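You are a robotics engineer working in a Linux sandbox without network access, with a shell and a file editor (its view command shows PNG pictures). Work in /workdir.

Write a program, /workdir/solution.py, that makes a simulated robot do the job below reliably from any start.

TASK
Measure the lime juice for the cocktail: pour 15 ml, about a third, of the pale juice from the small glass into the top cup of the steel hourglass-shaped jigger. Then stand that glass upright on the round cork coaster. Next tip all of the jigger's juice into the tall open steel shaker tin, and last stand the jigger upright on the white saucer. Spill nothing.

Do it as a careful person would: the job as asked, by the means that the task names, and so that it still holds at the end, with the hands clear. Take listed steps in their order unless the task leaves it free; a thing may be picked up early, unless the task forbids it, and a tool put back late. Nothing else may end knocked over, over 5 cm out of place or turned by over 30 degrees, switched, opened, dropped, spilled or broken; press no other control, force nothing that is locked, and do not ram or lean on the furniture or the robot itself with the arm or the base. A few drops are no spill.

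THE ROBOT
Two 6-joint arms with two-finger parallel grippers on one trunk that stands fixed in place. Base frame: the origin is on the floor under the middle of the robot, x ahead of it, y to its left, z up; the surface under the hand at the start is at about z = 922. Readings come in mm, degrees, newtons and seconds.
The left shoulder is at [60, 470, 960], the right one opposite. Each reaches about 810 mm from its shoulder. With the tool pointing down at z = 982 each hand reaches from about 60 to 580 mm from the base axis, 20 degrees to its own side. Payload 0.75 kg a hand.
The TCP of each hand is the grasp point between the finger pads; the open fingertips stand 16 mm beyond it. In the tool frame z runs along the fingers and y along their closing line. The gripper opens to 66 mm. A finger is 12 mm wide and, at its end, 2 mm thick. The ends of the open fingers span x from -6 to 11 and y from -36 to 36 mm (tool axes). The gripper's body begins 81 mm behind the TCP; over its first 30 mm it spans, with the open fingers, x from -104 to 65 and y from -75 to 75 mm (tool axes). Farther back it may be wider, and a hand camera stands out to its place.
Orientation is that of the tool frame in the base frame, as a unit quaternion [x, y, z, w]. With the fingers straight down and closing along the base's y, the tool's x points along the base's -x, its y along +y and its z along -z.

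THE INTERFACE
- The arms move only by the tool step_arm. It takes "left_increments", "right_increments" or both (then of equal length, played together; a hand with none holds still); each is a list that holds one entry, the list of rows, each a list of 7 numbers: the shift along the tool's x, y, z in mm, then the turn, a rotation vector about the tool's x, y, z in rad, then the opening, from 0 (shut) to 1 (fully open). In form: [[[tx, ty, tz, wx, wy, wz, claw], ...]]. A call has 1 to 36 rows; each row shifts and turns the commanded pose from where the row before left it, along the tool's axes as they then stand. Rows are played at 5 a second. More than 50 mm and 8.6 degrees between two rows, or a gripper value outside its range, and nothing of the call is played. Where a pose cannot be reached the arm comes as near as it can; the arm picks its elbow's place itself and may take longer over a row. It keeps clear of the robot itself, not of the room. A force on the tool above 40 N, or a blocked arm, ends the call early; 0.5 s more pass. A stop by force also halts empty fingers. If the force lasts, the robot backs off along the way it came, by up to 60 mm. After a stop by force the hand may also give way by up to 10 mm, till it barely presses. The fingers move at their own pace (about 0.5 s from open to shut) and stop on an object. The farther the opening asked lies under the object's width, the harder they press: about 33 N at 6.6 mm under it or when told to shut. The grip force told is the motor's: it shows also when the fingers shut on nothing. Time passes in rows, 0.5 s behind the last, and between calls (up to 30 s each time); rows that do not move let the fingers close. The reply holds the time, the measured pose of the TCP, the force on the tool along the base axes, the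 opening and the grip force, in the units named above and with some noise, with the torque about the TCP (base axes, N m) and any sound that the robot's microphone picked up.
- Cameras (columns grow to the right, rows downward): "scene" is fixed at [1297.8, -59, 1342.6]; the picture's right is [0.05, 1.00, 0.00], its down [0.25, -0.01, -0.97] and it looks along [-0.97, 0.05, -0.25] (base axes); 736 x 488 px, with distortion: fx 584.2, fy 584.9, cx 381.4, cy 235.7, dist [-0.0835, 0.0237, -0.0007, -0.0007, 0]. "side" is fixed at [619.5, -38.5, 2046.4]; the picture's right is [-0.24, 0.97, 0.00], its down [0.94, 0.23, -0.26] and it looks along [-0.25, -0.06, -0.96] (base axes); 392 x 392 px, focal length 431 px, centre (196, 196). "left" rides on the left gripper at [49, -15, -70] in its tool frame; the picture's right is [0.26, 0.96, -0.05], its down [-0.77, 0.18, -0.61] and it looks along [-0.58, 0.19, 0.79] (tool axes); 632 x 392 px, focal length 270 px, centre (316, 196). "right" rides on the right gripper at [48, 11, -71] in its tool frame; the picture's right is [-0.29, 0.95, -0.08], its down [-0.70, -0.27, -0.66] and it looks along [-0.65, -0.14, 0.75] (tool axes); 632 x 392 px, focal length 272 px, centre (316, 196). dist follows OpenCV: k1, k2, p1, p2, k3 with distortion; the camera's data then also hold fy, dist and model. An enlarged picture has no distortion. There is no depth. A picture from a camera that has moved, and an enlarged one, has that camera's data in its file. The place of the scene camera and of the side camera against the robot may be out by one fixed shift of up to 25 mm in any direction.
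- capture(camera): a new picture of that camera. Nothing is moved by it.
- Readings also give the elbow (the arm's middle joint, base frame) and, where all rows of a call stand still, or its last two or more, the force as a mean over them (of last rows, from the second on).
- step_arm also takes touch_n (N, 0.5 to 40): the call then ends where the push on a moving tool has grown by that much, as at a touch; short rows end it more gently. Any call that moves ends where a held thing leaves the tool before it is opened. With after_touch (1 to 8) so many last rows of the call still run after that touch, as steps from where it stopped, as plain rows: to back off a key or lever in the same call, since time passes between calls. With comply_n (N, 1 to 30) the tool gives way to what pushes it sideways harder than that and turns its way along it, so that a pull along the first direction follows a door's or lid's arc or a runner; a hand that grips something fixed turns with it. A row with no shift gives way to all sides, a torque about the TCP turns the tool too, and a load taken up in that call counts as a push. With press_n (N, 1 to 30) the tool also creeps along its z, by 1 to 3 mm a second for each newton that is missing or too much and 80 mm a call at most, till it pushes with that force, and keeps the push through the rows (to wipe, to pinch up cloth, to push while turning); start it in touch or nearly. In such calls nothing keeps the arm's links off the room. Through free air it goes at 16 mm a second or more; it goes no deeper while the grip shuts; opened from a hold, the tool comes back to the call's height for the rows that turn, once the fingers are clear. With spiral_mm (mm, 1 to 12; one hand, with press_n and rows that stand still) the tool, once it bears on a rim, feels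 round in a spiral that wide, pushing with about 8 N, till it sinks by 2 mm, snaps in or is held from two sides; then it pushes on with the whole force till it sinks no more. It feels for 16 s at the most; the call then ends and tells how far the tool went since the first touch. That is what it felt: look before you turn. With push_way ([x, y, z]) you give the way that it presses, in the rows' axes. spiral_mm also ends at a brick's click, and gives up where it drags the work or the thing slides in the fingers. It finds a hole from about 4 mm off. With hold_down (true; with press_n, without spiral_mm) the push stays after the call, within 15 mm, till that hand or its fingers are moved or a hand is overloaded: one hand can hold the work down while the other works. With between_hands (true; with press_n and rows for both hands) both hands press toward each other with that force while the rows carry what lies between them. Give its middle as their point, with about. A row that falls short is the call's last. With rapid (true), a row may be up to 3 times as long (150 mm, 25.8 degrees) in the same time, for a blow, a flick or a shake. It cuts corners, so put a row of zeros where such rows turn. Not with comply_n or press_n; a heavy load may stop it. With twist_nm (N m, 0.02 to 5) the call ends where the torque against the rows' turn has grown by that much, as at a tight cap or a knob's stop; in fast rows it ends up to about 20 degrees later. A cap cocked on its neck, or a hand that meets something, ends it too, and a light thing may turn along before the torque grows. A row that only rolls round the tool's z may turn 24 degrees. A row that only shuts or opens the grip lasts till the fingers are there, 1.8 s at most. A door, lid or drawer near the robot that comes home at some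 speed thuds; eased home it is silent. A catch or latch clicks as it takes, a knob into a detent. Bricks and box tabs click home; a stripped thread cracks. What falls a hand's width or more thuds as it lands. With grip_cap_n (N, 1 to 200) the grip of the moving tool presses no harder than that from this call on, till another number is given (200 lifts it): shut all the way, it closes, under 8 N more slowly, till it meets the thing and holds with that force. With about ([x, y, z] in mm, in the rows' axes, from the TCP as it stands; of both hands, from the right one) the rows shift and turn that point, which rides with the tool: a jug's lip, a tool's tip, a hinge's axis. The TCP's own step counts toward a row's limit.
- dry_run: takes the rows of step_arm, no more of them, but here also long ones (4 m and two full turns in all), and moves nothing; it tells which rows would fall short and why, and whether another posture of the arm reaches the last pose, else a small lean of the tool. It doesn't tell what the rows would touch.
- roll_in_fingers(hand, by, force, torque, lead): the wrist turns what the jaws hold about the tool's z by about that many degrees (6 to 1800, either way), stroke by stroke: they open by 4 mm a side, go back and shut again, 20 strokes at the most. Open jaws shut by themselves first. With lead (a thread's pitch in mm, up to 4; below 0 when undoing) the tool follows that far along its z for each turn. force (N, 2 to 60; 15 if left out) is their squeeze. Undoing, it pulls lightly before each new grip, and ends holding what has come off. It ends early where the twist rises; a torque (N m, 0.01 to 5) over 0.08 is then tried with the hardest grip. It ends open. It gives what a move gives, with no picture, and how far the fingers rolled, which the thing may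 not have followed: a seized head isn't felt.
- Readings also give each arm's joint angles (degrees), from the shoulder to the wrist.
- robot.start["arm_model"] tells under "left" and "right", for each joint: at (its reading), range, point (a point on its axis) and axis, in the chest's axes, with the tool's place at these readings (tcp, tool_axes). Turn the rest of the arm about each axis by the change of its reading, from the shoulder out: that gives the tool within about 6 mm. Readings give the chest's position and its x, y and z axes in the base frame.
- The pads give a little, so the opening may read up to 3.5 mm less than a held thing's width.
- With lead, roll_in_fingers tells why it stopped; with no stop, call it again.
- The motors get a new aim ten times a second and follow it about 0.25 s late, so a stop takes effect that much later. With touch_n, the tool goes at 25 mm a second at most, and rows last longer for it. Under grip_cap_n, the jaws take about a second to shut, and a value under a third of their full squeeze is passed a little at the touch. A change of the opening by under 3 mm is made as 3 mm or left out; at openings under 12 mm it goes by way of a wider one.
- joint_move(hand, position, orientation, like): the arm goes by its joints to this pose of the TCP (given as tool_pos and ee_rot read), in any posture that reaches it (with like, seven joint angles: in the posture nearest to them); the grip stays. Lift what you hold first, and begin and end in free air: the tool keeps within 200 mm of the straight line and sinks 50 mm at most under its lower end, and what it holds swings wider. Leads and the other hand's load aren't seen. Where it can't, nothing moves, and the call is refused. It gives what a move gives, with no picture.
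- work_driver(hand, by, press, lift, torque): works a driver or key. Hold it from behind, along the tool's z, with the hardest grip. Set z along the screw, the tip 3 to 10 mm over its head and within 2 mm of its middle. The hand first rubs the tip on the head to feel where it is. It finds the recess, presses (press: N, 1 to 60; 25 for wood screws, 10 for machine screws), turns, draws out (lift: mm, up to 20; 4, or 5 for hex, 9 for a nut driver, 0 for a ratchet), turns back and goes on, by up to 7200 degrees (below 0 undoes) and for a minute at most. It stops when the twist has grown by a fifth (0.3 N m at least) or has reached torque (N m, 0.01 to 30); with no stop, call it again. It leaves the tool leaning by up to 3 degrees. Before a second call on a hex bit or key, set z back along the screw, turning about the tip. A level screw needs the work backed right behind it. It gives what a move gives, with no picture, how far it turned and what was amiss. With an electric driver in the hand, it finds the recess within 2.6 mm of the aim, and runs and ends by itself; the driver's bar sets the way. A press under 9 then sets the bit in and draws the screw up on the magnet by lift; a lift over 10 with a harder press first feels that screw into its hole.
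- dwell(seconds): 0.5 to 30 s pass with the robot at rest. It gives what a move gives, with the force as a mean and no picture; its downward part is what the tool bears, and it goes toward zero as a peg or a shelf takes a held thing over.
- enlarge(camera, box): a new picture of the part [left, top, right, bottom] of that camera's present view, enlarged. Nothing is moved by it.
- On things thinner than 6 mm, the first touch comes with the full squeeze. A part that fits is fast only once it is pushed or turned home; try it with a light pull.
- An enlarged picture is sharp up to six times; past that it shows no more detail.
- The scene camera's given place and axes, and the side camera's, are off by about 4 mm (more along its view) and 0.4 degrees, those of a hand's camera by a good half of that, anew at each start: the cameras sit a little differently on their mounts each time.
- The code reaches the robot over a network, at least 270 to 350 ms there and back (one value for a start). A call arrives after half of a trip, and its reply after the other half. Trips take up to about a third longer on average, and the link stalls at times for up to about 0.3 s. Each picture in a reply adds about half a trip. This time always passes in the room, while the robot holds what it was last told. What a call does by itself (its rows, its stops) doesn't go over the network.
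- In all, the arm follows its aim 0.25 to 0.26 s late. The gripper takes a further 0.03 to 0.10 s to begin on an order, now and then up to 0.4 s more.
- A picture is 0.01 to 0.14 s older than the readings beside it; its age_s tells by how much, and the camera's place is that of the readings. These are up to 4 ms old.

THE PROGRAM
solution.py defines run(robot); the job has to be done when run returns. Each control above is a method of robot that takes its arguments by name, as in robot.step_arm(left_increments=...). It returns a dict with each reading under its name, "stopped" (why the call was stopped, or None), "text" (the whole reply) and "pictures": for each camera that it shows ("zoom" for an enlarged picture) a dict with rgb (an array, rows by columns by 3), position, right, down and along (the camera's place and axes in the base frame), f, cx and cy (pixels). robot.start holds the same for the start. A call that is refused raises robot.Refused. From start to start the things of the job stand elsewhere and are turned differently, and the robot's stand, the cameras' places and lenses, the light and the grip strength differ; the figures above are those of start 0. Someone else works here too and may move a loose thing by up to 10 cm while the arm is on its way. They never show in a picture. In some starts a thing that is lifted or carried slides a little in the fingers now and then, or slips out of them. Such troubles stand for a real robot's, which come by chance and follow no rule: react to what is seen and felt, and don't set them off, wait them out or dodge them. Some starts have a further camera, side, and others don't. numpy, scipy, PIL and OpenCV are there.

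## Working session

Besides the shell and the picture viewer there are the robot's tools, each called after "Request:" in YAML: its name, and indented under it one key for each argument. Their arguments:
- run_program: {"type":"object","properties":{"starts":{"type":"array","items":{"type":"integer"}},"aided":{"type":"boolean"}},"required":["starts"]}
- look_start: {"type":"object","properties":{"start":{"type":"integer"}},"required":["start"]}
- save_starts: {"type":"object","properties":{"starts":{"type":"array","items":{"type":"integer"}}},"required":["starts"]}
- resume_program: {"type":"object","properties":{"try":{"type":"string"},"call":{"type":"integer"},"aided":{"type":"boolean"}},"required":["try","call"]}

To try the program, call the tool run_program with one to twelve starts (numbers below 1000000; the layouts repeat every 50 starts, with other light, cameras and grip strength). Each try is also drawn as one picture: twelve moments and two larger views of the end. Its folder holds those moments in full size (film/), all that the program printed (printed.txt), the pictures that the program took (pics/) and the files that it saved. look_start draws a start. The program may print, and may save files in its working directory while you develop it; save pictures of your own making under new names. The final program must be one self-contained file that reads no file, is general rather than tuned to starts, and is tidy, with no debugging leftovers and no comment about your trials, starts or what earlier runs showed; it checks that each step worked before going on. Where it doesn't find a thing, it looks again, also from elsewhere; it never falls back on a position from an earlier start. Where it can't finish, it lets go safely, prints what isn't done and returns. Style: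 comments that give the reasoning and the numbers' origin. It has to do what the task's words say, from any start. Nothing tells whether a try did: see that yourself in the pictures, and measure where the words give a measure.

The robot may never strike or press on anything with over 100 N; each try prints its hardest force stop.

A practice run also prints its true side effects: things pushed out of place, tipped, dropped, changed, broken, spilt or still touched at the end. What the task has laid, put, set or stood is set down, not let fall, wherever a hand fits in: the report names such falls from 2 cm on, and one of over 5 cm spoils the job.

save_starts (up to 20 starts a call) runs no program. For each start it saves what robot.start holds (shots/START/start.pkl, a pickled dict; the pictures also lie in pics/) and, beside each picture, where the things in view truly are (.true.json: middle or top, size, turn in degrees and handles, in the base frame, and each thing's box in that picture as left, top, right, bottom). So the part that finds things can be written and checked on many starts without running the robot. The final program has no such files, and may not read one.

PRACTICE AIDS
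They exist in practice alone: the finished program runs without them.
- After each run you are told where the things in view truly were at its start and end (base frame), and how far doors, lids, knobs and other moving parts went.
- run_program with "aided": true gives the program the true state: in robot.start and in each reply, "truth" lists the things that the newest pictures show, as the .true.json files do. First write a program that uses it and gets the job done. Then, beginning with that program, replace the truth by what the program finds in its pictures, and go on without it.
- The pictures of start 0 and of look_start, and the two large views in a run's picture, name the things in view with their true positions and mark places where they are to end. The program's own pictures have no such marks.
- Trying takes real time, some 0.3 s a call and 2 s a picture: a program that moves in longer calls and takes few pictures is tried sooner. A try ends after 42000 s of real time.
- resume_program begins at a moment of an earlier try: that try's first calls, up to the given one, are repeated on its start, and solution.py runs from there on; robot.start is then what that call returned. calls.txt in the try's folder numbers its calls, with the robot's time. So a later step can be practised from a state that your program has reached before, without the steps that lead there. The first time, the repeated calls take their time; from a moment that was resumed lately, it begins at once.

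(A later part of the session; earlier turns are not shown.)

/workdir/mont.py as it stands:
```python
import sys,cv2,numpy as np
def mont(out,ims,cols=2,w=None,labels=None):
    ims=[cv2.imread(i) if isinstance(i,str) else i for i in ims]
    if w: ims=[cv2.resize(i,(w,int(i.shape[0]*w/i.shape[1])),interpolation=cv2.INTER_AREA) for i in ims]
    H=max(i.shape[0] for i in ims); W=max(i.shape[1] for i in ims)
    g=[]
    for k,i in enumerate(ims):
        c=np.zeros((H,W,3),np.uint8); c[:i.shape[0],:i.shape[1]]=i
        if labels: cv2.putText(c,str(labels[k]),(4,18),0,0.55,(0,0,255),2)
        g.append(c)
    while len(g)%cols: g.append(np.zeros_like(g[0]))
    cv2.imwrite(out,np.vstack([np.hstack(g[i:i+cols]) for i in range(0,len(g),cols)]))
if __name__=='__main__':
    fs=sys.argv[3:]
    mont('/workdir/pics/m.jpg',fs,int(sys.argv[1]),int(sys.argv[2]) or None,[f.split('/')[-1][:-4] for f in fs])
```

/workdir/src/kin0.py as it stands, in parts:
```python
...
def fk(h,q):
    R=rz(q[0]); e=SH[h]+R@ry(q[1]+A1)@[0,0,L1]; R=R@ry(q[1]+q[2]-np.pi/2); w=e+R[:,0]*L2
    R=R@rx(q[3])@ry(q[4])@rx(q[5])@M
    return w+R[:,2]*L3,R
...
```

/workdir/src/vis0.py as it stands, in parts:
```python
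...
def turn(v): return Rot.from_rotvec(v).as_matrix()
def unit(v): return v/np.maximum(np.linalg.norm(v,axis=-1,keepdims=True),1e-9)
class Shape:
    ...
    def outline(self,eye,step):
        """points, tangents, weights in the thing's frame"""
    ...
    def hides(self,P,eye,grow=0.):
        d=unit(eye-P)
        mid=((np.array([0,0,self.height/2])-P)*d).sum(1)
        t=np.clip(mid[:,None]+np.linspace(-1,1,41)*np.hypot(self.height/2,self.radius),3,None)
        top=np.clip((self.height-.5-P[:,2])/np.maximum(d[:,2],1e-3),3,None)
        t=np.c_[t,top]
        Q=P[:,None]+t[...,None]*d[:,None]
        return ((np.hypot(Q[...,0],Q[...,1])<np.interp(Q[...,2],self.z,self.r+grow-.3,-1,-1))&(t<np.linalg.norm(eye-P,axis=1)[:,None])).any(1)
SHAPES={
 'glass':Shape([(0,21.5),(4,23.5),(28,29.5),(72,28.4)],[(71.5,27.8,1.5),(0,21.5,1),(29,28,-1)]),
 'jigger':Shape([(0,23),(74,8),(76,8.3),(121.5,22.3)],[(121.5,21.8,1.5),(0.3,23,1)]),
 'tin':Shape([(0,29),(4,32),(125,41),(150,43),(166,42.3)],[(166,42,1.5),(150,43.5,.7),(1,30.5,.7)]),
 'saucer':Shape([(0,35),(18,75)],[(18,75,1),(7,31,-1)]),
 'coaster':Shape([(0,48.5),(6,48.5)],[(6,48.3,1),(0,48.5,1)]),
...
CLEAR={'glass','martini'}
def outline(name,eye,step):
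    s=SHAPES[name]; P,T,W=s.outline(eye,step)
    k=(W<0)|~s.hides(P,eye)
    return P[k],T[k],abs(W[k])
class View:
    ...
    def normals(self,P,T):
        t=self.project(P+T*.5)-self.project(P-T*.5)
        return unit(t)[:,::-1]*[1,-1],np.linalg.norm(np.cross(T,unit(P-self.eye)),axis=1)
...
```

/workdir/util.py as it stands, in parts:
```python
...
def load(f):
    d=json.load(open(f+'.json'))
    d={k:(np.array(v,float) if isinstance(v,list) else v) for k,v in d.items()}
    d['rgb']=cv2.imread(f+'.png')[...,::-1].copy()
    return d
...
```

```bash
cd /workdir; cat >> src/vis0.py <<'E'

class Frame:
    def __init__(self,p,R=np.eye(3)): self.p,self.R=np.array(p,float),np.array(R,float)
    def __call__(self,P): return np.asarray(P)@self.R.T+self.p
    def local(self,P): return (P-self.p)@self.R
    def __matmul__(self,o): return Frame(self(o.p),self.R@o.R)
    def inv(self): return Frame(-self.p@self.R,self.R.T)
    def move(self,v,w,about):
        R=turn(w); self.p=about+R@(self.p-about)+v; self.R=R@self.R
class Thing(Frame):
    def __init__(self,kind,p,R=np.eye(3)): super().__init__(p,R); self.kind=kind; self.shape=SHAPES[kind]
class V2(View):
    def __init__(self,p,cam=None):
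        super().__init__(p); self.cam=cam or Frame(self.eye,self.R)
    def project(self,P):
        d=self.cam.local(P); return self.c+self.f*d[...,:2]/np.maximum(d[...,2:],1)
    def sample(self,uv,N,E=None):
        uv=uv.astype(np.float32)
        F=cv2.remap(self.edges if E is None else E,uv[...,0],uv[...,1],cv2.INTER_LINEAR)
        return F[...,0]*(N[:,0]**2-N[:,1]**2)+F[...,1]*2*N[:,0]*N[:,1]
    def contour(self,th,others=(),px=5):
        dist=np.linalg.norm(th.p-self.cam.p)
        P,T,W=outline(th.kind,th.local(self.cam.p),max(2.5,px*dist/self.f))
        P,T=th(P),T@th.R.T; uv=self.project(P); H,Wd=self.rgb.shape[:2]
        k=(uv>0).all(1)&(uv<[Wd,H]).all(1)
        for o in others:
            if o is not th and o.kind not in CLEAR and k.any(): k[k]=~o.shape.hides(o.local(P[k]),o.local(self.cam.p))
        P,T,W=P[k],T[k],W[k]; N,L=self.normals(P,T)
        return P,N,W*L
    def draw(self,things,s=1):
        im=cv2.resize(self.rgb[...,::-1],None,fx=s,fy=s,interpolation=cv2.INTER_CUBIC)
        for th in things:
            for u in self.project(self.contour(th,things)[0]): cv2.circle(im,tuple((((u+.5)*s-.5)*16).round().astype(int)),14,(0,0,255),-1,cv2.LINE_AA,4)
        return im
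def shifts(fr,sig,axes=np.eye(3)): return [(fr,a*s,np.zeros(3),fr[0]) for a,s in zip(axes,np.broadcast_to(sig,len(axes)))]
def turns(fr,sig,about=None,axes=np.eye(3)): return [(fr,np.zeros(3),a*np.radians(sig),about or fr[0]) for a in axes]
def fit(views,things,free,reaches=(8,4,2,1.2)):
    x=np.zeros(len(free))
    for reach in reaches:
        J,Tab,W=[],[],[]; off=np.linspace(-3,3,49)
        for v in views:
            for th in things:
                P,N,w=v.contour(th,things)
                if len(P)<5: continue
                uv=v.project(P); px=max(1,.5*v.f/np.linalg.norm(P.mean(0)-v.cam.p)); s=reach*px
                j=np.zeros((len(P),len(free)))
                for k,(fr,tv,tw,ab) in enumerate(free):
                    sg=(th in fr)-(v.cam in fr)
                    if sg: j[:,k]=((v.project(P+.01*sg*(tv+np.cross(tw,P-ab.p)))-uv)*N).sum(1)/.01/s
                Tab.append(np.maximum(v.sample(uv+off[:,None,None]*s*N,N),0).T**3); J.append(j); W.append(w)
        J,Tab,W=np.vstack(J),np.vstack(Tab),np.concatenate(W)
        d=np.zeros(len(free))
        for sg in np.geomspace(1,.5,12):
            g=Tab*np.exp(-.5*((off-(J@d)[:,None])/sg)**2)
            m=(g@off)/(g.sum(1)+1e-9); c=g.max(1); w=W*c/(c+.15)/sg**2*.5
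            d=np.linalg.solve(J.T@(J*w[:,None])+np.eye(len(d)),J.T@(w*m)-x)
        x+=d
        for (fr,tv,tw,ab),a in zip(free,d):
            c=ab.p.copy()
            for f in fr: f.move(tv*a,tw*a,c)
    return x
def score(v,th,things):
    P,N,W=v.contour(th,things)
    return float(v.sample(v.project(P)[None],N)[0]@W/W.sum()) if len(P)>5 else 0
def aim(v,things,rng=8,about=None):
    C=[v.contour(t,things,8) for t in things]; P,N,W=[np.concatenate(c) for c in zip(*C)]
    about=v.cam.p if about is None else about
    uv=v.project(P); E=cv2.GaussianBlur(v.edges,(0,0),2.5)
    J=np.array([(v.project(P-np.cross(a,P-about)*.001)-uv)/.001 for a in v.cam.R.T]).astype(np.float32)
    a=np.radians(np.arange(-rng,rng+.1,.5)); G=np.stack(np.meshgrid(a,a,a[::2]),-1).reshape(-1,3).astype(np.float32)
    s=v.sample(uv.astype(np.float32)+np.tensordot(G,J,1),N,E)@W
    v.cam.move(0,v.cam.R@G[s.argmax()],about)
E
cat > t3.py <<'E'
import sys; sys.path.insert(0,'src')
from vis0 import *
from mont import mont
import pickle
np.set_printoptions(linewidth=200,suppress=True,precision=1)
N={'glass':'lime juice glass','jigger':'jigger','tin':'shaker tin','saucer':'salt saucer','coaster':'coaster','liqueur':'orange liqueur bottle','mezcal':'mezcal bottle','martini':'martini glass'}
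def truth(tr):
    T={t['name']:t for t in tr}; z0=T['lime juice glass']['foot_top_z'][0]
    return [Thing(k,[*T[n].get('centre',T[n].get('top'))[:2],z0]) for k,n in N.items() if n in T]
if __name__=='__main__':
  for s in (3,11,22):
    L=pickle.load(open(f'runs/009_start{s}/log.pkl','rb')); things=truth(L['truth']); ims=[]
    for (p,R),q,pic in L['hand']:
        v=V2(pic); tool=Frame(p,R); mount=tool.inv()@v.cam
        aim(v,things,about=p)
        fit([v],things,shifts([v.cam],10)+turns([v.cam],3,tool),(8,6,4,3,2,1.5))
        true=v.cam@mount.inv(); w=Rot.from_matrix(true.R@R.T).as_rotvec(degrees=True)
        print(s,np.degrees(q).round().astype(int),'dp',true.p-p,'tool',(true.p-p)@R,'w',w,'tool',w@R,round(np.mean([score(v,t,things) for t in things]),2))
        ims.append(v.draw(things))
    if s==11: mont('pics/m.jpg',[ims[i] for i in (0,3,9,12)],2)
E
python3 t3.py
```

```text
3 [-45   9  44   1 117   0] dp [-6.3  0.3  1.6] tool [ 4.3 -4.2 -2.4] w [-2.6 -0.1 -1.4] tool [ 2.  -1.9  1. ] 0.5
3 [-55  12  38   1 100 -90] dp [-9.8 -2.7  2.8] tool [ 9.5  1.5 -4.2] w [-2.2 -0.1 -1.5] tool [1.9 1.7 0.7] 0.47
3 [ -58   12   36    1   81 -165] dp [-10.6  -1.7   5.7] tool [ 4.4  9.  -6.9] w [-1.9 -0.8 -1.4] tool [-0.7  2.3  0.5] 0.56
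3 [ -40   11   37    0   74 -165] dp [-3.9 -1.  10.2] tool [ 7.9  1.1 -7.5] w [-1.8 -0.5 -1.3] tool [-1.2  1.9 -0.2] 0.65
3 [ -23    2   45    1   85 -165] dp [-1.8 -1.3  6. ] tool [ 4.1  0.9 -4.9] w [-1.9 -1.  -1.5] tool [-1.5  2.1 -0. ] 0.68
3 [ -58   10   36    1   80 -165] dp [-10.   -0.3   5.7] tool [ 3.8  7.8 -7.5] w [-2.  -0.7 -1.4] tool [-0.8  2.4  0.4] 0.56
3 [-56  12  38   1 100 -90] dp [-9.8 -2.6  2.6] tool [ 9.5  1.7 -4.1] w [-2.2 -0.2 -1.5] tool [1.9 1.7 0.7] 0.47
3 [-46  11  43   1 117   0] dp [-5.7  0.7  1.7] tool [ 4.2 -3.5 -2.4] w [-2.7  0.  -1.3] tool [ 2.1 -1.9  1. ] 0.5
3 [-79  -8  75  21  80 -40] dp [-10.1   1.2  -0.7] tool [ 7.6 -5.1 -4.5] w [-1.8  1.2 -1.2] tool [ 2.4 -0.  -0.4] 0.58
3 [-78  -5  97  36  68 -66] dp [-10.2   1.3  -5.2] tool [11.  -2.3 -2.6] w [-1.4  1.7 -0.7] tool [ 1.9  1.1 -0.7] 0.36
3 [-89  17  84  61  76 -93] dp [ -8.1   2.  -10. ] tool [12.9  0.4 -2.1] w [-0.1  2.3 -0.4] tool [ 0.6  2.2 -0.2] 0.39
3 [ -89   18   84   61   76 -163] dp [-11.4   0.7  -6.8] tool [ 5.3 10.4 -6.4] w [-0.1  2.3 -1.1] tool [-1.6  1.9  0.1] 0.36
3 [-80  -5 107  50  44 -65] dp [-7.1  1.6 -2.9] tool [ 6.1 -3.5 -3.6] w [-1.   2.2 -0.1] tool [ 1.4  1.  -1.7] 0.52
3 [-80  -5 107  50  44   4] dp [-4.4  6.5 -3.6] tool [ 4.4 -6.3 -4. ] w [-2.   2.2 -0.3] tool [ 1.1 -1.7 -2.2] 0.28
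3 [-79  -8  76  21  80 -40] dp [-10.6   0.9  -0.1] tool [ 7.4 -5.7 -5.1] w [-1.7  1.3 -1.1] tool [ 2.4  0.1 -0.5] 0.58
3 [-46   9  44   1 117   0] dp [-5.9  0.7  1.3] tool [ 4.4 -3.7 -2.1] w [-2.7 -0.  -1.4] tool [ 2.1 -1.9  1. ] 0.5
11 [-45   9  44   1 117   0] dp [0.1 4.3 0.6] tool [ 2.8  3.1 -1.1] w [ 0.1 -0.2  2.2] tool [-0.6 -0.  -2.2] 0.46
11 [-55  12  38   0 101 -90] dp [-5.1  0.4 -1.5] tool [ 4.   3.5 -0.3] w [-0.2 -0.   1.9] tool [ 0.2 -0.8 -1.7] 0.46
11 [ -58   12   36    1   80 -165] dp [-3.8 -0.3  1.2] tool [ 0.8  3.3 -2.2] w [-0.8  0.5  1.3] tool [ 0.6  0.3 -1.4] 0.61
11 [ -40   11   36    0   75 -165] dp [-1.1 -2.9  4.1] tool [ 4.6  1.8 -1.4] w [-0.8  0.8  1.2] tool [ 0.4 -0.2 -1.6] 0.59
11 [ -22    2   45    0   85 -165] dp [ 0.2 -0.8  2.7] tool [ 2.5  0.  -1.4] w [-1.1  0.4  1.5] tool [ 0.3 -0.1 -1.9] 0.62
11 [ -58   10   36    1   80 -165] dp [-4.3 -0.5  1.2] tool [ 0.9  3.8 -2.3] w [-0.8  0.5  1.3] tool [ 0.6  0.3 -1.4] 0.62
11 [-56  12  38   0 100 -90] dp [-5.   1.  -1.2] tool [ 3.5  3.8 -0.8] w [-0.3  0.   1.8] tool [ 0.2 -0.7 -1.7] 0.44
11 [-45  11  43   0 117   0] dp [-1.   2.9  0.7] tool [ 2.6  1.3 -1.2] w [ 0.3 -0.4  2.3] tool [-0.8 -0.1 -2.2] 0.47
11 [-78  -8  74  20  81 -40] dp [-2.1  2.2  0.5] tool [ 2.   0.4 -2.3] w [-0.6  0.2  1.8] tool [-0.6 -0.4 -1.8] 0.57
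11 [-79  -5  97  36  69 -66] dp [-4.   1.6  1.2] tool [ 2.5  0.2 -3.7] w [-1.  -0.3  1.4] tool [-0.3 -0.6 -1.6] 0.39
11 [-89  17  84  61  76 -93] dp [-4.4  0.7 -1.6] tool [ 3.6 -0.1 -3.1] w [-1.6 -0.8  0.8] tool [ 0.  -1.1 -1.7] 0.37
11 [ -89   17   84   61   76 -163] dp [-6.7 -2.9 -1.2] tool [ 5.2  2.4 -4.7] w [-1.4 -0.7  0.3] tool [ 1.   0.  -1.3] 0.35
11 [-80  -5 107  50  44 -66] dp [-3.5  1.1  1.5] tool [ 0.7 -1.4 -3.6] w [-0.8  0.5  1.1] tool [-0.4 -0.1 -1.5] 0.46
11 [-80  -5 107  50  44   5] dp [-2.4  2.   3.9] tool [-0.4  1.3 -4.8] w [-1.2  0.3  1.2] tool [-0.6  0.1 -1.6] 0.29
11 [-79  -8  75  21  80 -40] dp [-1.1  2.4  0.4] tool [ 1.6  1.2 -1.8] w [-0.7  0.2  1.8] tool [-0.6 -0.4 -1.8] 0.55
11 [-46   9  44   1 117   0] dp [-1.   3.2  0.9] tool [ 2.8  1.6 -1.4] w [ 0.2 -0.4  2.3] tool [-0.8 -0.1 -2.2] 0.46
22 [-45   9  44   1 117   0] dp [-2.9  3.1 -1.6] tool [4.4 0.2 0.8] w [-0.6  0.9  3.6] tool [ 0.4  0.2 -3.8] 0.36
22 [-55  12  38   1 100 -90] dp [-2.6  3.3 -2. ] tool [ 0.2  4.6 -0.4] w [-1.5  1.8  2.9] tool [ 0.1  0.6 -3.6] 0.43
22 [ -58   12   36    1   80 -165] dp [2.3 1.9 0.9] tool [-0.4 -3.  -0.8] w [-1.8  3.2  2.2] tool [-0.6 -0.1 -4.3] 0.47
22 [ -40   12   36    0   75 -165] dp [ 1.   1.  -0.2] tool [-0.5 -1.3  0.3] w [-2.6  2.5  1.9] tool [-0.4 -0.2 -4.1] 0.58
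22 [ -22    1   45    0   85 -165] dp [ 2.  -0.6  2.8] tool [ 3.3 -1.1 -0.4] w [-2.4  1.7  2.4] tool [-0.3 -0.6 -3.7] 0.6
22 [ -58   10   37    1   80 -165] dp [-0.5  1.1 -0.3] tool [-1.   0.1 -0.8] w [-1.8  2.8  2.1] tool [-0.2  0.1 -4. ] 0.48
22 [-56  12  37   1 100 -90] dp [-3.   2.5 -1.2] tool [ 1.   3.9 -0.9] w [-1.3  1.9  2.9] tool [-0.   0.5 -3.7] 0.44
22 [-46  11  43   1 117   0] dp [-3.5  2.4 -1.3] tool [ 4.3 -0.8  0.7] w [-0.4  0.7  3.7] tool [ 0.2  0.3 -3.8] 0.35
22 [-79  -8  75  21  80 -40] dp [1.5 2.5 0.9] tool [-0.5  2.8 -1.1] w [-1.7  2.8  3. ] tool [ 0.4  0.9 -4.3] 0.54
22 [-78  -5  97  36  69 -66] dp [ 0.5  1.7 -0.4] tool [0.4 1.8 0.2] w [-2.3  1.6  3.3] tool [-0.1  0.7 -4.2] 0.41
22 [-89  17  84  61  76 -93] dp [0.8 0.  0.7] tool [-1.   0.2  0.3] w [-3.1  1.5  2.9] tool [-0.8  1.  -4.3] 0.41
22 [ -89   18   83   61   76 -163] dp [ 1.1 -0.2 -0.4] tool [-0.  -0.2  1.1] w [-3.1  1.1  2.6] tool [-0.8 -0.3 -4.1] 0.32
22 [-80  -5 107  50  45 -65] dp [3.3 1.  0.4] tool [-1.4  2.9  1.3] w [-2.5  2.8  2.8] tool [-0.   0.6 -4.7] 0.38
22 [-80  -5 107  50  45   4] dp [ 2.8  2.5 -5.9] tool [ 4.9 -3.   4. ] w [-3.5  2.1  3. ] tool [-0.5 -0.2 -5.1] 0.24
22 [-79  -8  75  21  80 -40] dp [1.1 1.9 1.2] tool [-0.6  2.1 -1.3] w [-1.6  2.7  3.1] tool [ 0.3  0.9 -4.3] 0.52
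22 [-46   9  44   1 117   0] dp [-2.8  2.5 -1.4] tool [ 3.9 -0.3  0.7] w [-0.5  0.9  3.7] tool [ 0.3  0.3 -3.8] 0.35
```

View /workdir/pics/m.jpg

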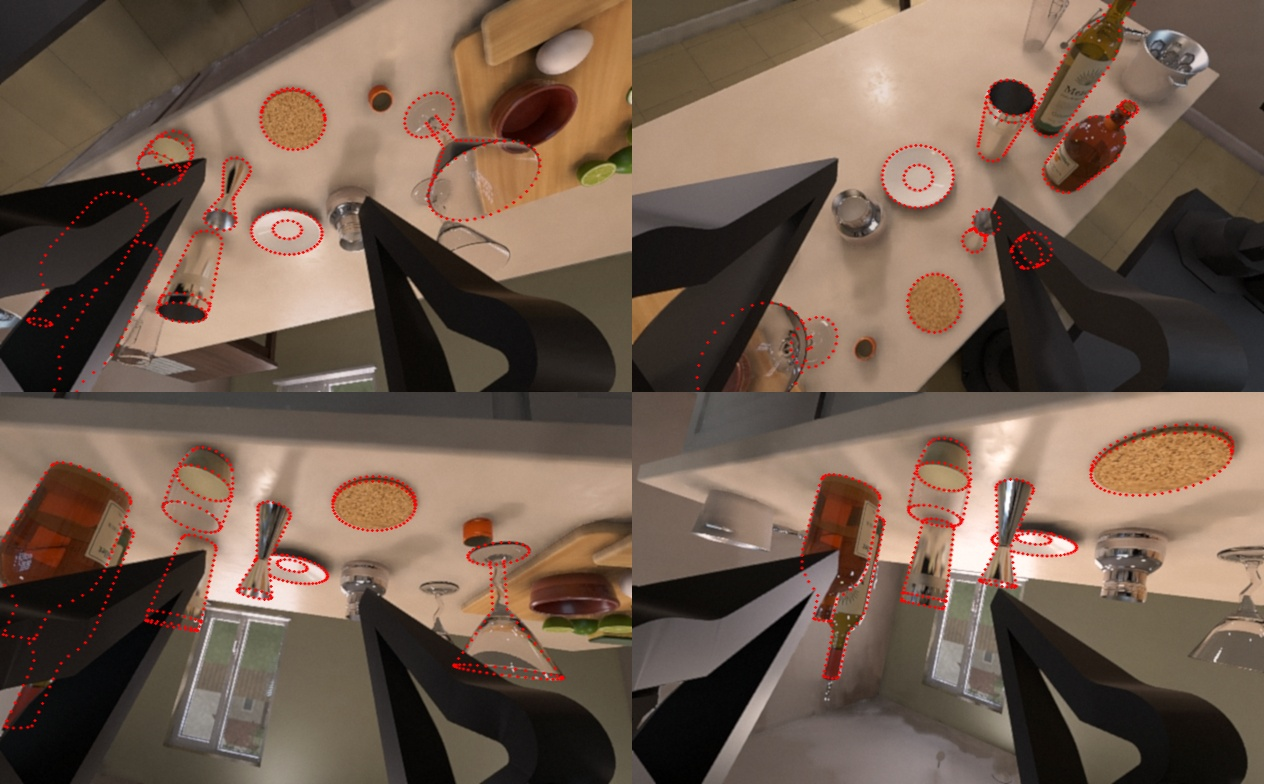

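```bash
cd /workdir; cat > t4.py <<'E'
from t3 import *
from kin0 import fk
from scipy.optimize import least_squares
np.set_printoptions(precision=2)
for s in (3,11,22):
    L=pickle.load(open(f'runs/009_start{s}/log.pkl','rb')); things=truth(L['truth']); D=[]
    for (p,R),q,pic in L['hand']:
        v=V2(pic); tool=Frame(p,R); mount=tool.inv()@v.cam
        aim(v,things,about=p)
        fit([v],things,shifts([v.cam],10)+turns([v.cam],3,tool),(8,6,4,3,2,1.5))
        if np.mean([score(v,t,things) for t in things])>.3: D.append((q,Frame(*fk('left',q)).inv()@tool@mount,v.cam))
    def res(x,n):
        out=[]
        for q,m,c in D:
            p,R=fk('left',q); w=p-R[:,2]*200; r=np.hypot(w[0]-60,w[1]-470)/400
            dq=np.radians(x[:6]+[0,x[12]*r,x[13]*np.sin(q[1]+q[2]),0,x[14]*np.hypot(*R[:2,2]),0]) if n>12 else np.radians(x[:6])
            e=Frame(*fk('left',q+dq))@Frame(x[6:9],turn(np.radians(x[9:12])))@m
            out+=[*(e.p-c.p),*(5*Rot.from_matrix(e.R@c.R.T).as_rotvec(degrees=True))]
        return np.r_[out,x/np.array([2]*6+[2]*3+[.3]*3+[.5]*3)[:n]]
    for n in (12,15):
        r=least_squares(res,np.zeros(n),args=(n,),loss='soft_l1')
        print(s,r.x,'rms',np.sqrt((r.fun[:-n].reshape(-1,6)**2).mean(0))/[1,1,1,5,5,5])
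E
python3 t4.py
```

```text
3 [ 0.25 -1.32  1.59 -2.19 -1.88  0.38  3.16  0.02 -0.81  0.04 -0.11  0.01] rms [3.2  2.15 2.16 0.16 0.41 0.34]
3 [ 0.15 -1.97  1.3  -2.1  -2.    0.29  2.96 -0.13 -0.17  0.06 -0.02  0.01  0.74  0.25  0.46] rms [3.12 2.27 1.95 0.11 0.41 0.3 ]
11 [-0.49  0.04 -0.04  0.9   0.01 -2.12  2.49  2.16 -1.42 -0.09  0.08 -0.03] rms [1.18 1.23 1.48 0.17 0.25 0.18]
11 [-0.57 -0.51 -0.56  0.98 -0.05 -2.19  2.35  2.14 -0.81 -0.05  0.13 -0.03  0.62  0.54  0.34] rms [1.25 1.3  1.19 0.12 0.24 0.16]
22 [ 0.24 -0.13 -0.33 -0.59  0.66 -3.69  0.67  0.26  1.98  0.06  0.13 -0.04] rms [1.81 1.35 1.53 0.19 0.27 0.12]
22 [ 0.25 -0.48  0.36 -0.57  0.49 -3.67  1.09  0.14  2.04  0.05  0.2  -0.04  0.37 -0.77  0.2 ] rms [1.77 1.34 1.36 0.18 0.27 0.11]
```

```bash
cd /workdir; cat > t5.py <<'E'
from t3 import *
from scipy.optimize import minimize
np.set_printoptions(precision=2)
data=[]
for s in (3,11,22):
    L=pickle.load(open(f'runs/009_start{s}/log.pkl','rb')); things=truth(L['truth']); vs=[]
    if s==3: things.append(Thing('lid',[659,171,things[0].p[2]]))
    free=[]
    for cam in ('side','scene'):
        w=[V2(p) for c,n,p in L['zooms'] if c==cam]+[V2(p) for c,p in L['tiles'] if c==cam]
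        for v in w: v.cam=w[0].cam
        st=pickle.load(open(f'shots/{s}/start.pkl','rb')); b=V2(st['pictures'][cam],w[0].cam); aim(b,things,3)
        fr=shifts([b.cam],30)+turns([b.cam],2); fit([b],things,fr); fit(w,things,fr,(4,2,1)); vs+=w; free+=fr
    for k in (0,1,2,3,4,8,9,10,12):
        (p,R),q,pic=L['hand'][k]; v=V2(pic); aim(v,things,about=p); fr=shifts([v.cam],10)+turns([v.cam],3)
        fit([v],things,fr,(8,6,4,3,2,1.5)); vs.append(v); free+=fr
    data.append((things,vs,free))
# ring evidence maps in (r,z)
ims=[]
for kind,rr,zz,sc in [('glass',(15,35),(-5,80),10),('jigger',(3,28),(-5,130),7),('tin',(25,50),(-5,175),5),('saucer',(25,80),(-3,30),8),('lid',(20,50),(-5,105),8)]:
    r=np.arange(*rr,1/sc*2); z=np.arange(*zz,1/sc*2)[::-1]; a=np.linspace(0,2*np.pi,48,endpoint=False)
    S=np.zeros((len(z),len(r))); Lm=S.copy()
    for things,vs,_ in data:
        for th in things:
            if th.kind!=kind: continue
            for v in vs:
                if v.f/np.linalg.norm(v.cam.p-th.p)<.9 or len(v.contour(th)[0])<20: continue
                e=th.local(v.cam.p)
                for i,zi in enumerate(z):
                    P=th.p+r[:,None,None]*np.c_[np.cos(a),np.sin(a),0*a]+[0,0,zi]
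                    N,_=v.normals(P[len(r)//2],np.c_[-np.sin(a),np.cos(a),0*a])
                    S[i]+=v.sample(v.project(P),N).mean(1)
                    sh=th.shape; sl=(np.interp(zi+2,sh.z,sh.r)-np.interp(zi-2,sh.z,sh.r))/4; c=(r+sl*(e[2]-zi))/np.hypot(*e[:2])
                    if abs(c).max()<.6 and e[2]<np.hypot(*e[:2]):
                        b=np.arctan2(e[1],e[0])+np.arccos(c)[:,None]*[1,-1]; P=th.p+np.stack([r[:,None]*np.cos(b),r[:,None]*np.sin(b),zi+0*b],-1)
                        N,_=v.normals(P[0],np.c_[sl*np.cos(b[0]),sl*np.sin(b[0]),[1,1]]); Lm[i]+=v.sample(v.project(P),N).mean(1)
    from scipy.ndimage import maximum_filter
    pk=np.argwhere((S==maximum_filter(S,5))&(S>.3*S.max())); print(kind,'rings z,r',[(float(z[i].round(1)),float(r[j].round(1)),int(100*S[i,j]/S.max())) for i,j in pk])
    print('  limb',[(int(round(z[i])),float(r[Lm[i].argmax()].round(1))) for i in range(len(z)-1,0,-len(z)//22)])
    ims.append(cv2.resize(np.clip(np.dstack([S/S.max(),S/S.max(),Lm/(Lm.max()+1e-9)])*255,0,255).astype(np.uint8),None,fx=2,fy=2))
H=max(i.shape[0] for i in ims); cv2.imwrite('pics/m.jpg',np.hstack([np.pad(i,((0,H-i.shape[0]),(0,10),(0,0))) for i in ims]))
E
python3 t5.py
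```

```text
glass rings z,r [(79.8, 26.8, 43), (78.6, 26.8, 43), (74.8, 22.4, 33), (72.4, 27.4, 97), (71.6, 27.8, 100), (66.6, 28.6, 40), (65.6, 26.6, 40), (64.6, 28.8, 41), (61.8, 28.8, 48), (61.0, 26.8, 48), (57.8, 26.8, 44), (56.2, 29.4, 43), (52.8, 29.8, 45), (52.2, 26.2, 44), (52.0, 27.8, 34), (51.2, 28.0, 34), (50.8, 26.2, 44), (50.2, 30.0, 46), (48.8, 26.2, 48), (47.4, 30.2, 45), (47.0, 26.4, 43), (46.0, 30.2, 45), (45.8, 26.6, 41), (45.2, 30.2, 45), (43.6, 30.0, 44), (43.2, 27.2, 37), (42.0, 29.8, 44), (41.4, 29.8, 44), (40.4, 27.4, 38), (39.2, 27.4, 38), (37.4, 29.8, 47), (36.4, 29.8, 47), (33.2, 29.8, 69), (32.0, 27.6, 95), (31.4, 29.8, 76), (24.2, 28.4, 46), (22.6, 28.4, 45), (21.6, 29.8, 35), (21.0, 28.6, 44), (18.8, 28.8, 43), (17.2, 29.0, 40), (16.2, 29.2, 41), (14.0, 29.2, 41), (12.0, 33.0, 30), (9.6, 29.4, 59), (7.4, 33.4, 32), (6.6, 24.6, 50), (5.2, 29.8, 51), (4.2, 22.8, 40), (3.2, 26.0, 35), (2.8, 24.6, 39), (2.2, 25.8, 36), (1.2, 22.4, 36), (1.0, 24.4, 39), (1.0, 29.0, 37), (0.4, 22.2, 35), (-0.2, 30.4, 39), (-1.0, 22.2, 36), (-1.2, 20.0, 31), (-2.8, 28.8, 30)]
  limb [(-5, 27.4), (-1, 22.2), (3, 23.8), (7, 24.0), (11, 25.0), (15, 26.0), (19, 27.0), (23, 28.0), (27, 29.4), (31, 28.0), (35, 29.6), (39, 29.4), (43, 29.4), (47, 29.2), (51, 29.0), (55, 28.8), (59, 28.8), (63, 28.8), (67, 28.6), (71, 28.4), (75, 26.8), (79, 15.8)]
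jigger rings z,r [(129.6, 21.6, 40), (126.4, 21.6, 39), (121.0, 21.6, 93), (119.9, 22.1, 100), (117.6, 14.7, 31), (117.3, 13.9, 31), (116.4, 17.0, 45), (116.1, 16.1, 38), (113.6, 21.3, 39), (113.0, 5.3, 33), (112.7, 3.6, 34), (112.7, 23.0, 31), (110.4, 3.3, 34), (76.7, 7.6, 39), (75.0, 6.4, 38), (74.4, 7.9, 31), (73.9, 4.1, 38), (73.6, 3.3, 39), (73.0, 6.1, 32), (71.3, 3.0, 39), (-0.4, 22.7, 52), (-1.6, 21.0, 39), (-5.0, 16.1, 31)]
  limb [(-5, 13.0), (1, 5.3), (8, 15.3), (14, 14.1), (20, 4.4), (26, 4.4), (33, 3.9), (39, 13.3), (45, 12.1), (52, 11.6), (58, 9.9), (64, 8.4), (70, 8.1), (77, 8.7), (83, 9.9), (89, 12.1), (96, 13.9), (102, 15.6), (108, 17.6), (114, 19.6), (121, 21.6), (127, 7.6)]
tin rings z,r [(169.0, 36.6, 32), (168.2, 38.6, 32), (165.4, 43.0, 100), (157.0, 44.2, 56), (151.8, 45.4, 68), (149.4, 45.4, 75), (149.0, 41.4, 41), (147.8, 43.0, 50), (142.6, 34.2, 30), (132.6, 42.6, 30), (129.4, 44.2, 32), (127.4, 41.8, 38), (125.8, 39.0, 31), (107.0, 40.2, 31), (105.8, 37.8, 35), (104.2, 35.4, 32), (91.4, 35.4, 30), (87.8, 40.2, 30), (83.8, 37.8, 30), (83.8, 40.2, 30), (79.0, 39.4, 32), (77.0, 39.0, 31), (74.6, 39.0, 31), (71.4, 38.6, 32), (69.0, 39.0, 33), (37.8, 35.8, 31), (35.0, 35.8, 30), (26.2, 25.0, 35), (24.6, 25.4, 34), (24.6, 35.4, 33), (23.0, 35.4, 33), (22.6, 25.8, 34), (20.6, 35.0, 31), (20.2, 26.2, 35), (15.0, 34.2, 35), (9.0, 37.8, 35), (7.8, 37.8, 35), (6.2, 26.2, 31), (5.8, 37.8, 35), (4.6, 32.6, 47), (4.2, 36.2, 36), (2.2, 37.8, 34), (1.8, 36.2, 35), (-0.2, 27.0, 41), (-0.6, 31.0, 63), (-0.6, 33.8, 37), (-3.4, 27.4, 46), (-3.8, 31.0, 64)]
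  limb [(-5, 30.6), (3, 32.6), (12, 32.6), (20, 33.4), (29, 34.2), (37, 35.0), (45, 35.8), (54, 36.2), (62, 37.0), (71, 37.8), (79, 38.6), (87, 39.4), (96, 40.2), (104, 39.8), (113, 43.0), (121, 37.0), (129, 41.8), (138, 42.6), (146, 45.0), (155, 41.8), (163, 43.8), (171, 40.6)]
saucer rings z,r [(18.5, 75.0, 100), (18.2, 69.2, 39), (15.5, 79.8, 32), (12.5, 69.5, 31), (8.5, 31.0, 41), (8.0, 29.8, 34), (7.0, 31.2, 48), (5.8, 31.5, 44), (5.8, 33.8, 54), (5.5, 35.0, 47), (5.2, 30.0, 48), (4.5, 74.8, 37), (3.5, 31.8, 42), (2.2, 34.8, 39), (-1.5, 73.5, 32)]
  limb [(-3, 32.5), (-2, 66.2), (0, 25.0), (2, 25.0), (3, 25.0), (4, 25.0), (6, 25.0), (8, 25.0), (9, 25.0), (10, 25.0), (12, 25.0), (14, 25.0), (15, 25.0), (16, 25.0), (18, 25.0), (20, 75.2), (21, 74.8), (22, 74.5), (24, 74.5), (26, 74.2), (27, 74.0), (28, 73.8)]
lid rings z,r [(95.0, 29.0, 100), (91.0, 36.5, 31), (90.2, 37.8, 33), (87.5, 29.0, 47), (86.0, 29.2, 46), (85.8, 26.8, 40), (84.5, 26.2, 46), (83.8, 22.8, 39), (82.8, 23.5, 43), (81.2, 20.0, 33), (81.0, 30.0, 44), (80.0, 28.2, 37), (80.0, 30.2, 42), (78.2, 25.0, 51), (76.8, 24.8, 58), (76.8, 32.0, 55), (75.8, 30.2, 62), (75.8, 34.2, 34), (75.0, 24.8, 51), (75.0, 32.5, 53), (74.0, 27.2, 64), (73.2, 29.2, 55), (72.8, 28.5, 55), (72.5, 25.0, 67), (70.8, 25.5, 73), (68.5, 20.8, 33), (59.8, 28.0, 31), (58.2, 28.2, 37), (57.2, 30.5, 59), (57.0, 34.0, 30), (55.8, 28.2, 76), (55.2, 23.8, 31), (55.2, 34.0, 37), (54.8, 30.0, 37), (54.2, 32.2, 31), (53.5, 28.2, 42), (53.2, 24.2, 57), (52.8, 30.0, 47), (52.2, 22.0, 49), (52.2, 29.2, 44), (51.5, 20.5, 52), (51.0, 30.2, 52), (50.8, 33.2, 54), (50.2, 30.2, 52), (50.0, 20.8, 46), (49.2, 33.5, 51), (49.0, 23.0, 37), (48.2, 21.0, 41), (47.5, 25.5, 36), (46.8, 30.5, 43), (46.5, 24.0, 32), (45.0, 30.8, 40), (45.0, 46.0, 34), (44.2,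 32.0, 37), (43.8, 43.5, 37), (42.8, 32.2, 32), (42.8, 45.8, 34), (41.8, 45.5, 33), (41.0, 39.5, 35), (41.0, 42.0, 64), (41.0, 49.2, 36), (39.2, 47.8, 41), (38.2, 40.0, 42), (37.8, 45.0, 62), (36.8, 43.5, 65), (36.0, 30.8, 35), (35.8, 41.8, 60), (34.8, 31.0, 36), (34.2, 32.8, 36), (34.2, 39.8, 54), (33.2, 31.5, 36), (31.8, 40.2, 33), (31.2, 47.0, 30), (30.2, 20.2, 31), (30.2, 49.8, 33), (30.0, 24.8, 31), (29.8, 22.2, 34), (29.8, 40.5, 41), (29.0, 23.0, 33), (29.0, 31.2, 51), (28.8, 47.5, 42), (28.2, 20.0, 30), (28.2, 46.5, 52), (28.0, 21.8, 30), (27.2, 28.8, 49), (27.0, 20.0, 34), (26.2, 43.8, 44), (25.2, 42.5, 42), (25.0, 30.8, 35), (25.0, 46.0, 47), (24.2, 24.2, 34), (23.5, 21.2, 30), (23.5, 40.0, 43), (22.5, 46.8, 31), (22.2, 45.8, 30), (21.5, 39.0, 49), (21.0, 49.0, 31), (18.8, 35.8, 34), (18.2, 44.8, 38), (17.2, 32.5, 31), (17.2, 38.5, 32), (17.0, 47.5, 52), (15.5, 38.0, 34), (15.2, 49.2, 45), (15.0, 44.2, 48), (14.0, 47.5, 47), (12.8, 40.5, 41), (12.8, 47.0, 47), (11.2, 38.0, 35), (11.2, 44.0, 47), (10.5, 37.0, 35), (10.2, 48.8, 47), (9.2, 46.8, 49), (7.8, 45.0, 34), (7.0, 39.0, 38), (7.0, 49.8, 34), (6.5, 37.5, 39), (5.8, 39.2, 34), (5.8, 42.0, 46), (5.0, 47.8, 43), (4.2, 39.0, 37), (2.2, 38.2, 37), (2.2, 49.8, 42), (2.0, 42.5, 40), (1.5, 29.2, 30), (1.2, 34.2, 30), (0.8, 35.8, 33), (0.5, 47.2, 54), (0.5, 49.8, 42), (0.0, 45.2, 52), (-0.2, 38.2, 40), (-0.2, 49.2, 41), (-1.0, 41.0, 44), (-1.2, 44.8, 52), (-1.5, 25.0, 30), (-1.8, 38.2, 41), (-2.2, 43.5, 50), (-2.2, 46.8, 56), (-2.2, 49.8, 38), (-3.0, 27.8, 33), (-3.0, 37.8, 41), (-3.8, 44.5, 65), (-4.2, 40.2, 51), (-4.8, 34.8, 31), (-5.0, 37.8, 42), (-5.0, 47.0, 50)]
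  limb [(-5, 46.2), (0, 46.5), (5, 46.5), (10, 46.5), (15, 46.2), (20, 36.0), (25, 45.8), (30, 45.8), (35, 32.5), (40, 42.8), (45, 38.5), (50, 34.5), (55, 22.8), (60, 24.0), (65, 28.5), (70, 27.2), (75, 29.5), (80, 28.8), (85, 28.8), (90, 28.5), (95, 29.0), (100, 21.5)]
```

View /workdir/pics/m.jpg

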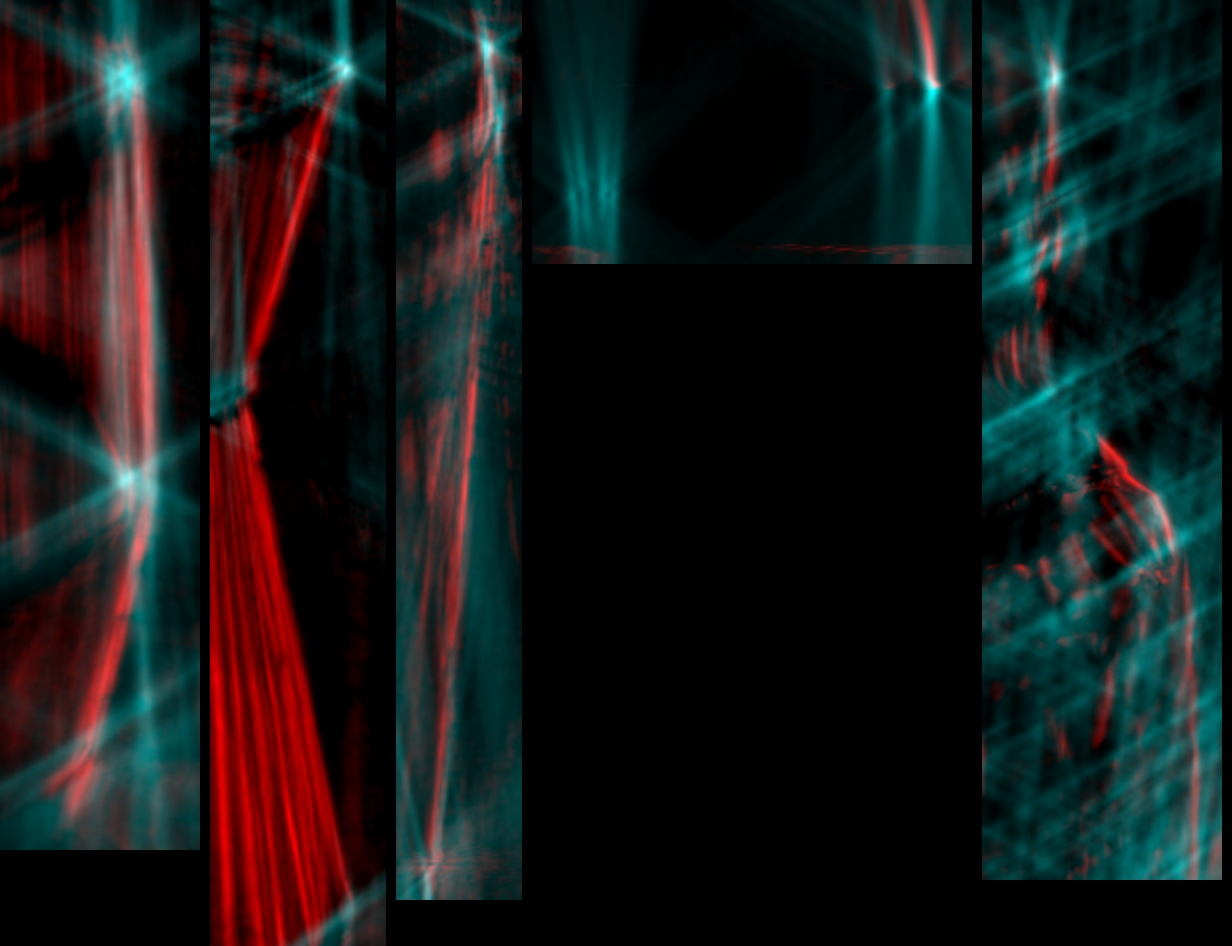

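```bash
cd /workdir; cat > t6.py <<'E'
from t3 import *
from scipy.optimize import minimize
np.set_printoptions(precision=2)
E0=np.array([[[8.5,36,16],[19,54,-28]],[[8.5,34,16],[-3.5,34,16]],[[-3.5,34,16],[-26,39.5,-48]]],float)
def pts(E,n=(14,8,18)):
    P,T=[],[]
    for s in (1,-1):
        for (a,b),k in zip(E*[1,s,1],n):
            t=np.linspace(.08,.92,k)[:,None]; P.append(a+(b-a)*t); T.append(unit(b-a)+0*t)
    return np.vstack(P),np.vstack(T)
class FV(V2):
    def contour(self,th,others=(),px=5):
        P,T=pts(E0); N,L=self.normals(P,T); return P,N,np.ones(len(P))
vs=[]
for s in range(40):
    st=pickle.load(open(f'shots/{s}/start.pkl','rb'))
    for h in ('left','right'):
        v=FV(st['pictures'][h]); tool=Frame(st[h+'_tool_pos'],Rot.from_quat(st[h+'_ee_rot']).as_matrix()); v.cam=tool.inv()@v.cam; v.p0=v.cam.p.copy(); v.E=cv2.GaussianBlur(v.edges,(0,0),1.5); vs.append(v)
th=Thing('glass',[0,0,0])
print(np.array([v.p0 for v in vs]).min(0),np.array([v.p0 for v in vs]).max(0))
for it in range(9):
    for v in vs:
        v.cam.p=v.p0.copy(); fit([v],[th],shifts([v.cam],2.5),(8,6,4,3,2))
    d=np.array([v.cam.p-v.p0 for v in vs]); m=np.median(d,0)*[1,0,1]
    for v in vs: v.cam.p-=m
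    E0-=m
    A,b=[],[]; R=max(3,10-2*it); off=np.linspace(-R,R,41)
    for v in vs:
        P,N,_=v.contour(th); uv=v.project(P); t=np.maximum(v.sample(uv+off[:,None,None]*N,N),0).T**3*np.exp(-2*(off/R)**2)
        J=np.array([((v.project(pts(E0+.01*e.reshape(E0.shape))[0])-uv)*N).sum(1)/.01 for e in np.eye(18)]).T
        w=np.sqrt(t.max(1)); A.append(J*w[:,None]); b.append(w*(t@off)/(t.sum(1)+1e-9))
    A=np.vstack(A); b=np.concatenate(b); E0+=np.linalg.solve(A.T@A+300*np.eye(18),A.T@b).reshape(E0.shape)
    sc=[score(v,th,[]) for v in vs]; print(it,m,d.mean(0),d.std(0),np.percentile(sc,[0,10,50]))
print(E0.round(1).tolist())
mont('pics/m.jpg',[vs[i].draw([th]) for i in np.argsort(sc)[[0,1,40,60]]],2)
E
python3 t6.py
```

```text
[ 42.75 -19.46 -74.97] [ 57.13  19.71 -67.62]
0 [0.39 0.   1.3 ] [0.34 0.42 1.59] [2.19 1.67 1.93] [0.61 0.77 0.91]
1 [ 0.12  0.   -0.23] [0.01 0.39 0.09] [2.21 1.64 2.11] [0.88 0.94 1.01]
2 [0.01 0.   0.02] [-0.11  0.39  0.32] [2.21 1.63 2.11] [0.89 0.96 1.04]
3 [ 0.    0.   -0.02] [-0.12  0.39  0.29] [2.21 1.63 2.11] [0.9  0.96 1.04]
4 [ 0.01  0.   -0.02] [-0.12  0.39  0.29] [2.21 1.62 2.11] [0.9  0.96 1.04]
5 [ 0.01  0.   -0.02] [-0.12  0.39  0.3 ] [2.21 1.62 2.11] [0.9  0.96 1.04]
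6 [ 0.    0.   -0.01] [-0.12  0.39  0.3 ] [2.21 1.62 2.11] [0.91 0.97 1.05]
7 [ 0.    0.   -0.01] [-0.11  0.39  0.3 ] [2.21 1.62 2.11] [0.91 0.97 1.05]
8 [ 0.    0.   -0.01] [-0.11  0.39  0.31] [2.21 1.62 2.11] [0.91 0.97 1.05]
[[[8.1, 36.5, 15.3], [17.3, 55.1, -28.8]], [[7.9, 33.2, 16.9], [-4.1, 33.2, 16.7]], [[-2.7, 33.4, 14.5], [-25.7, 39.8, -49.3]]]
```

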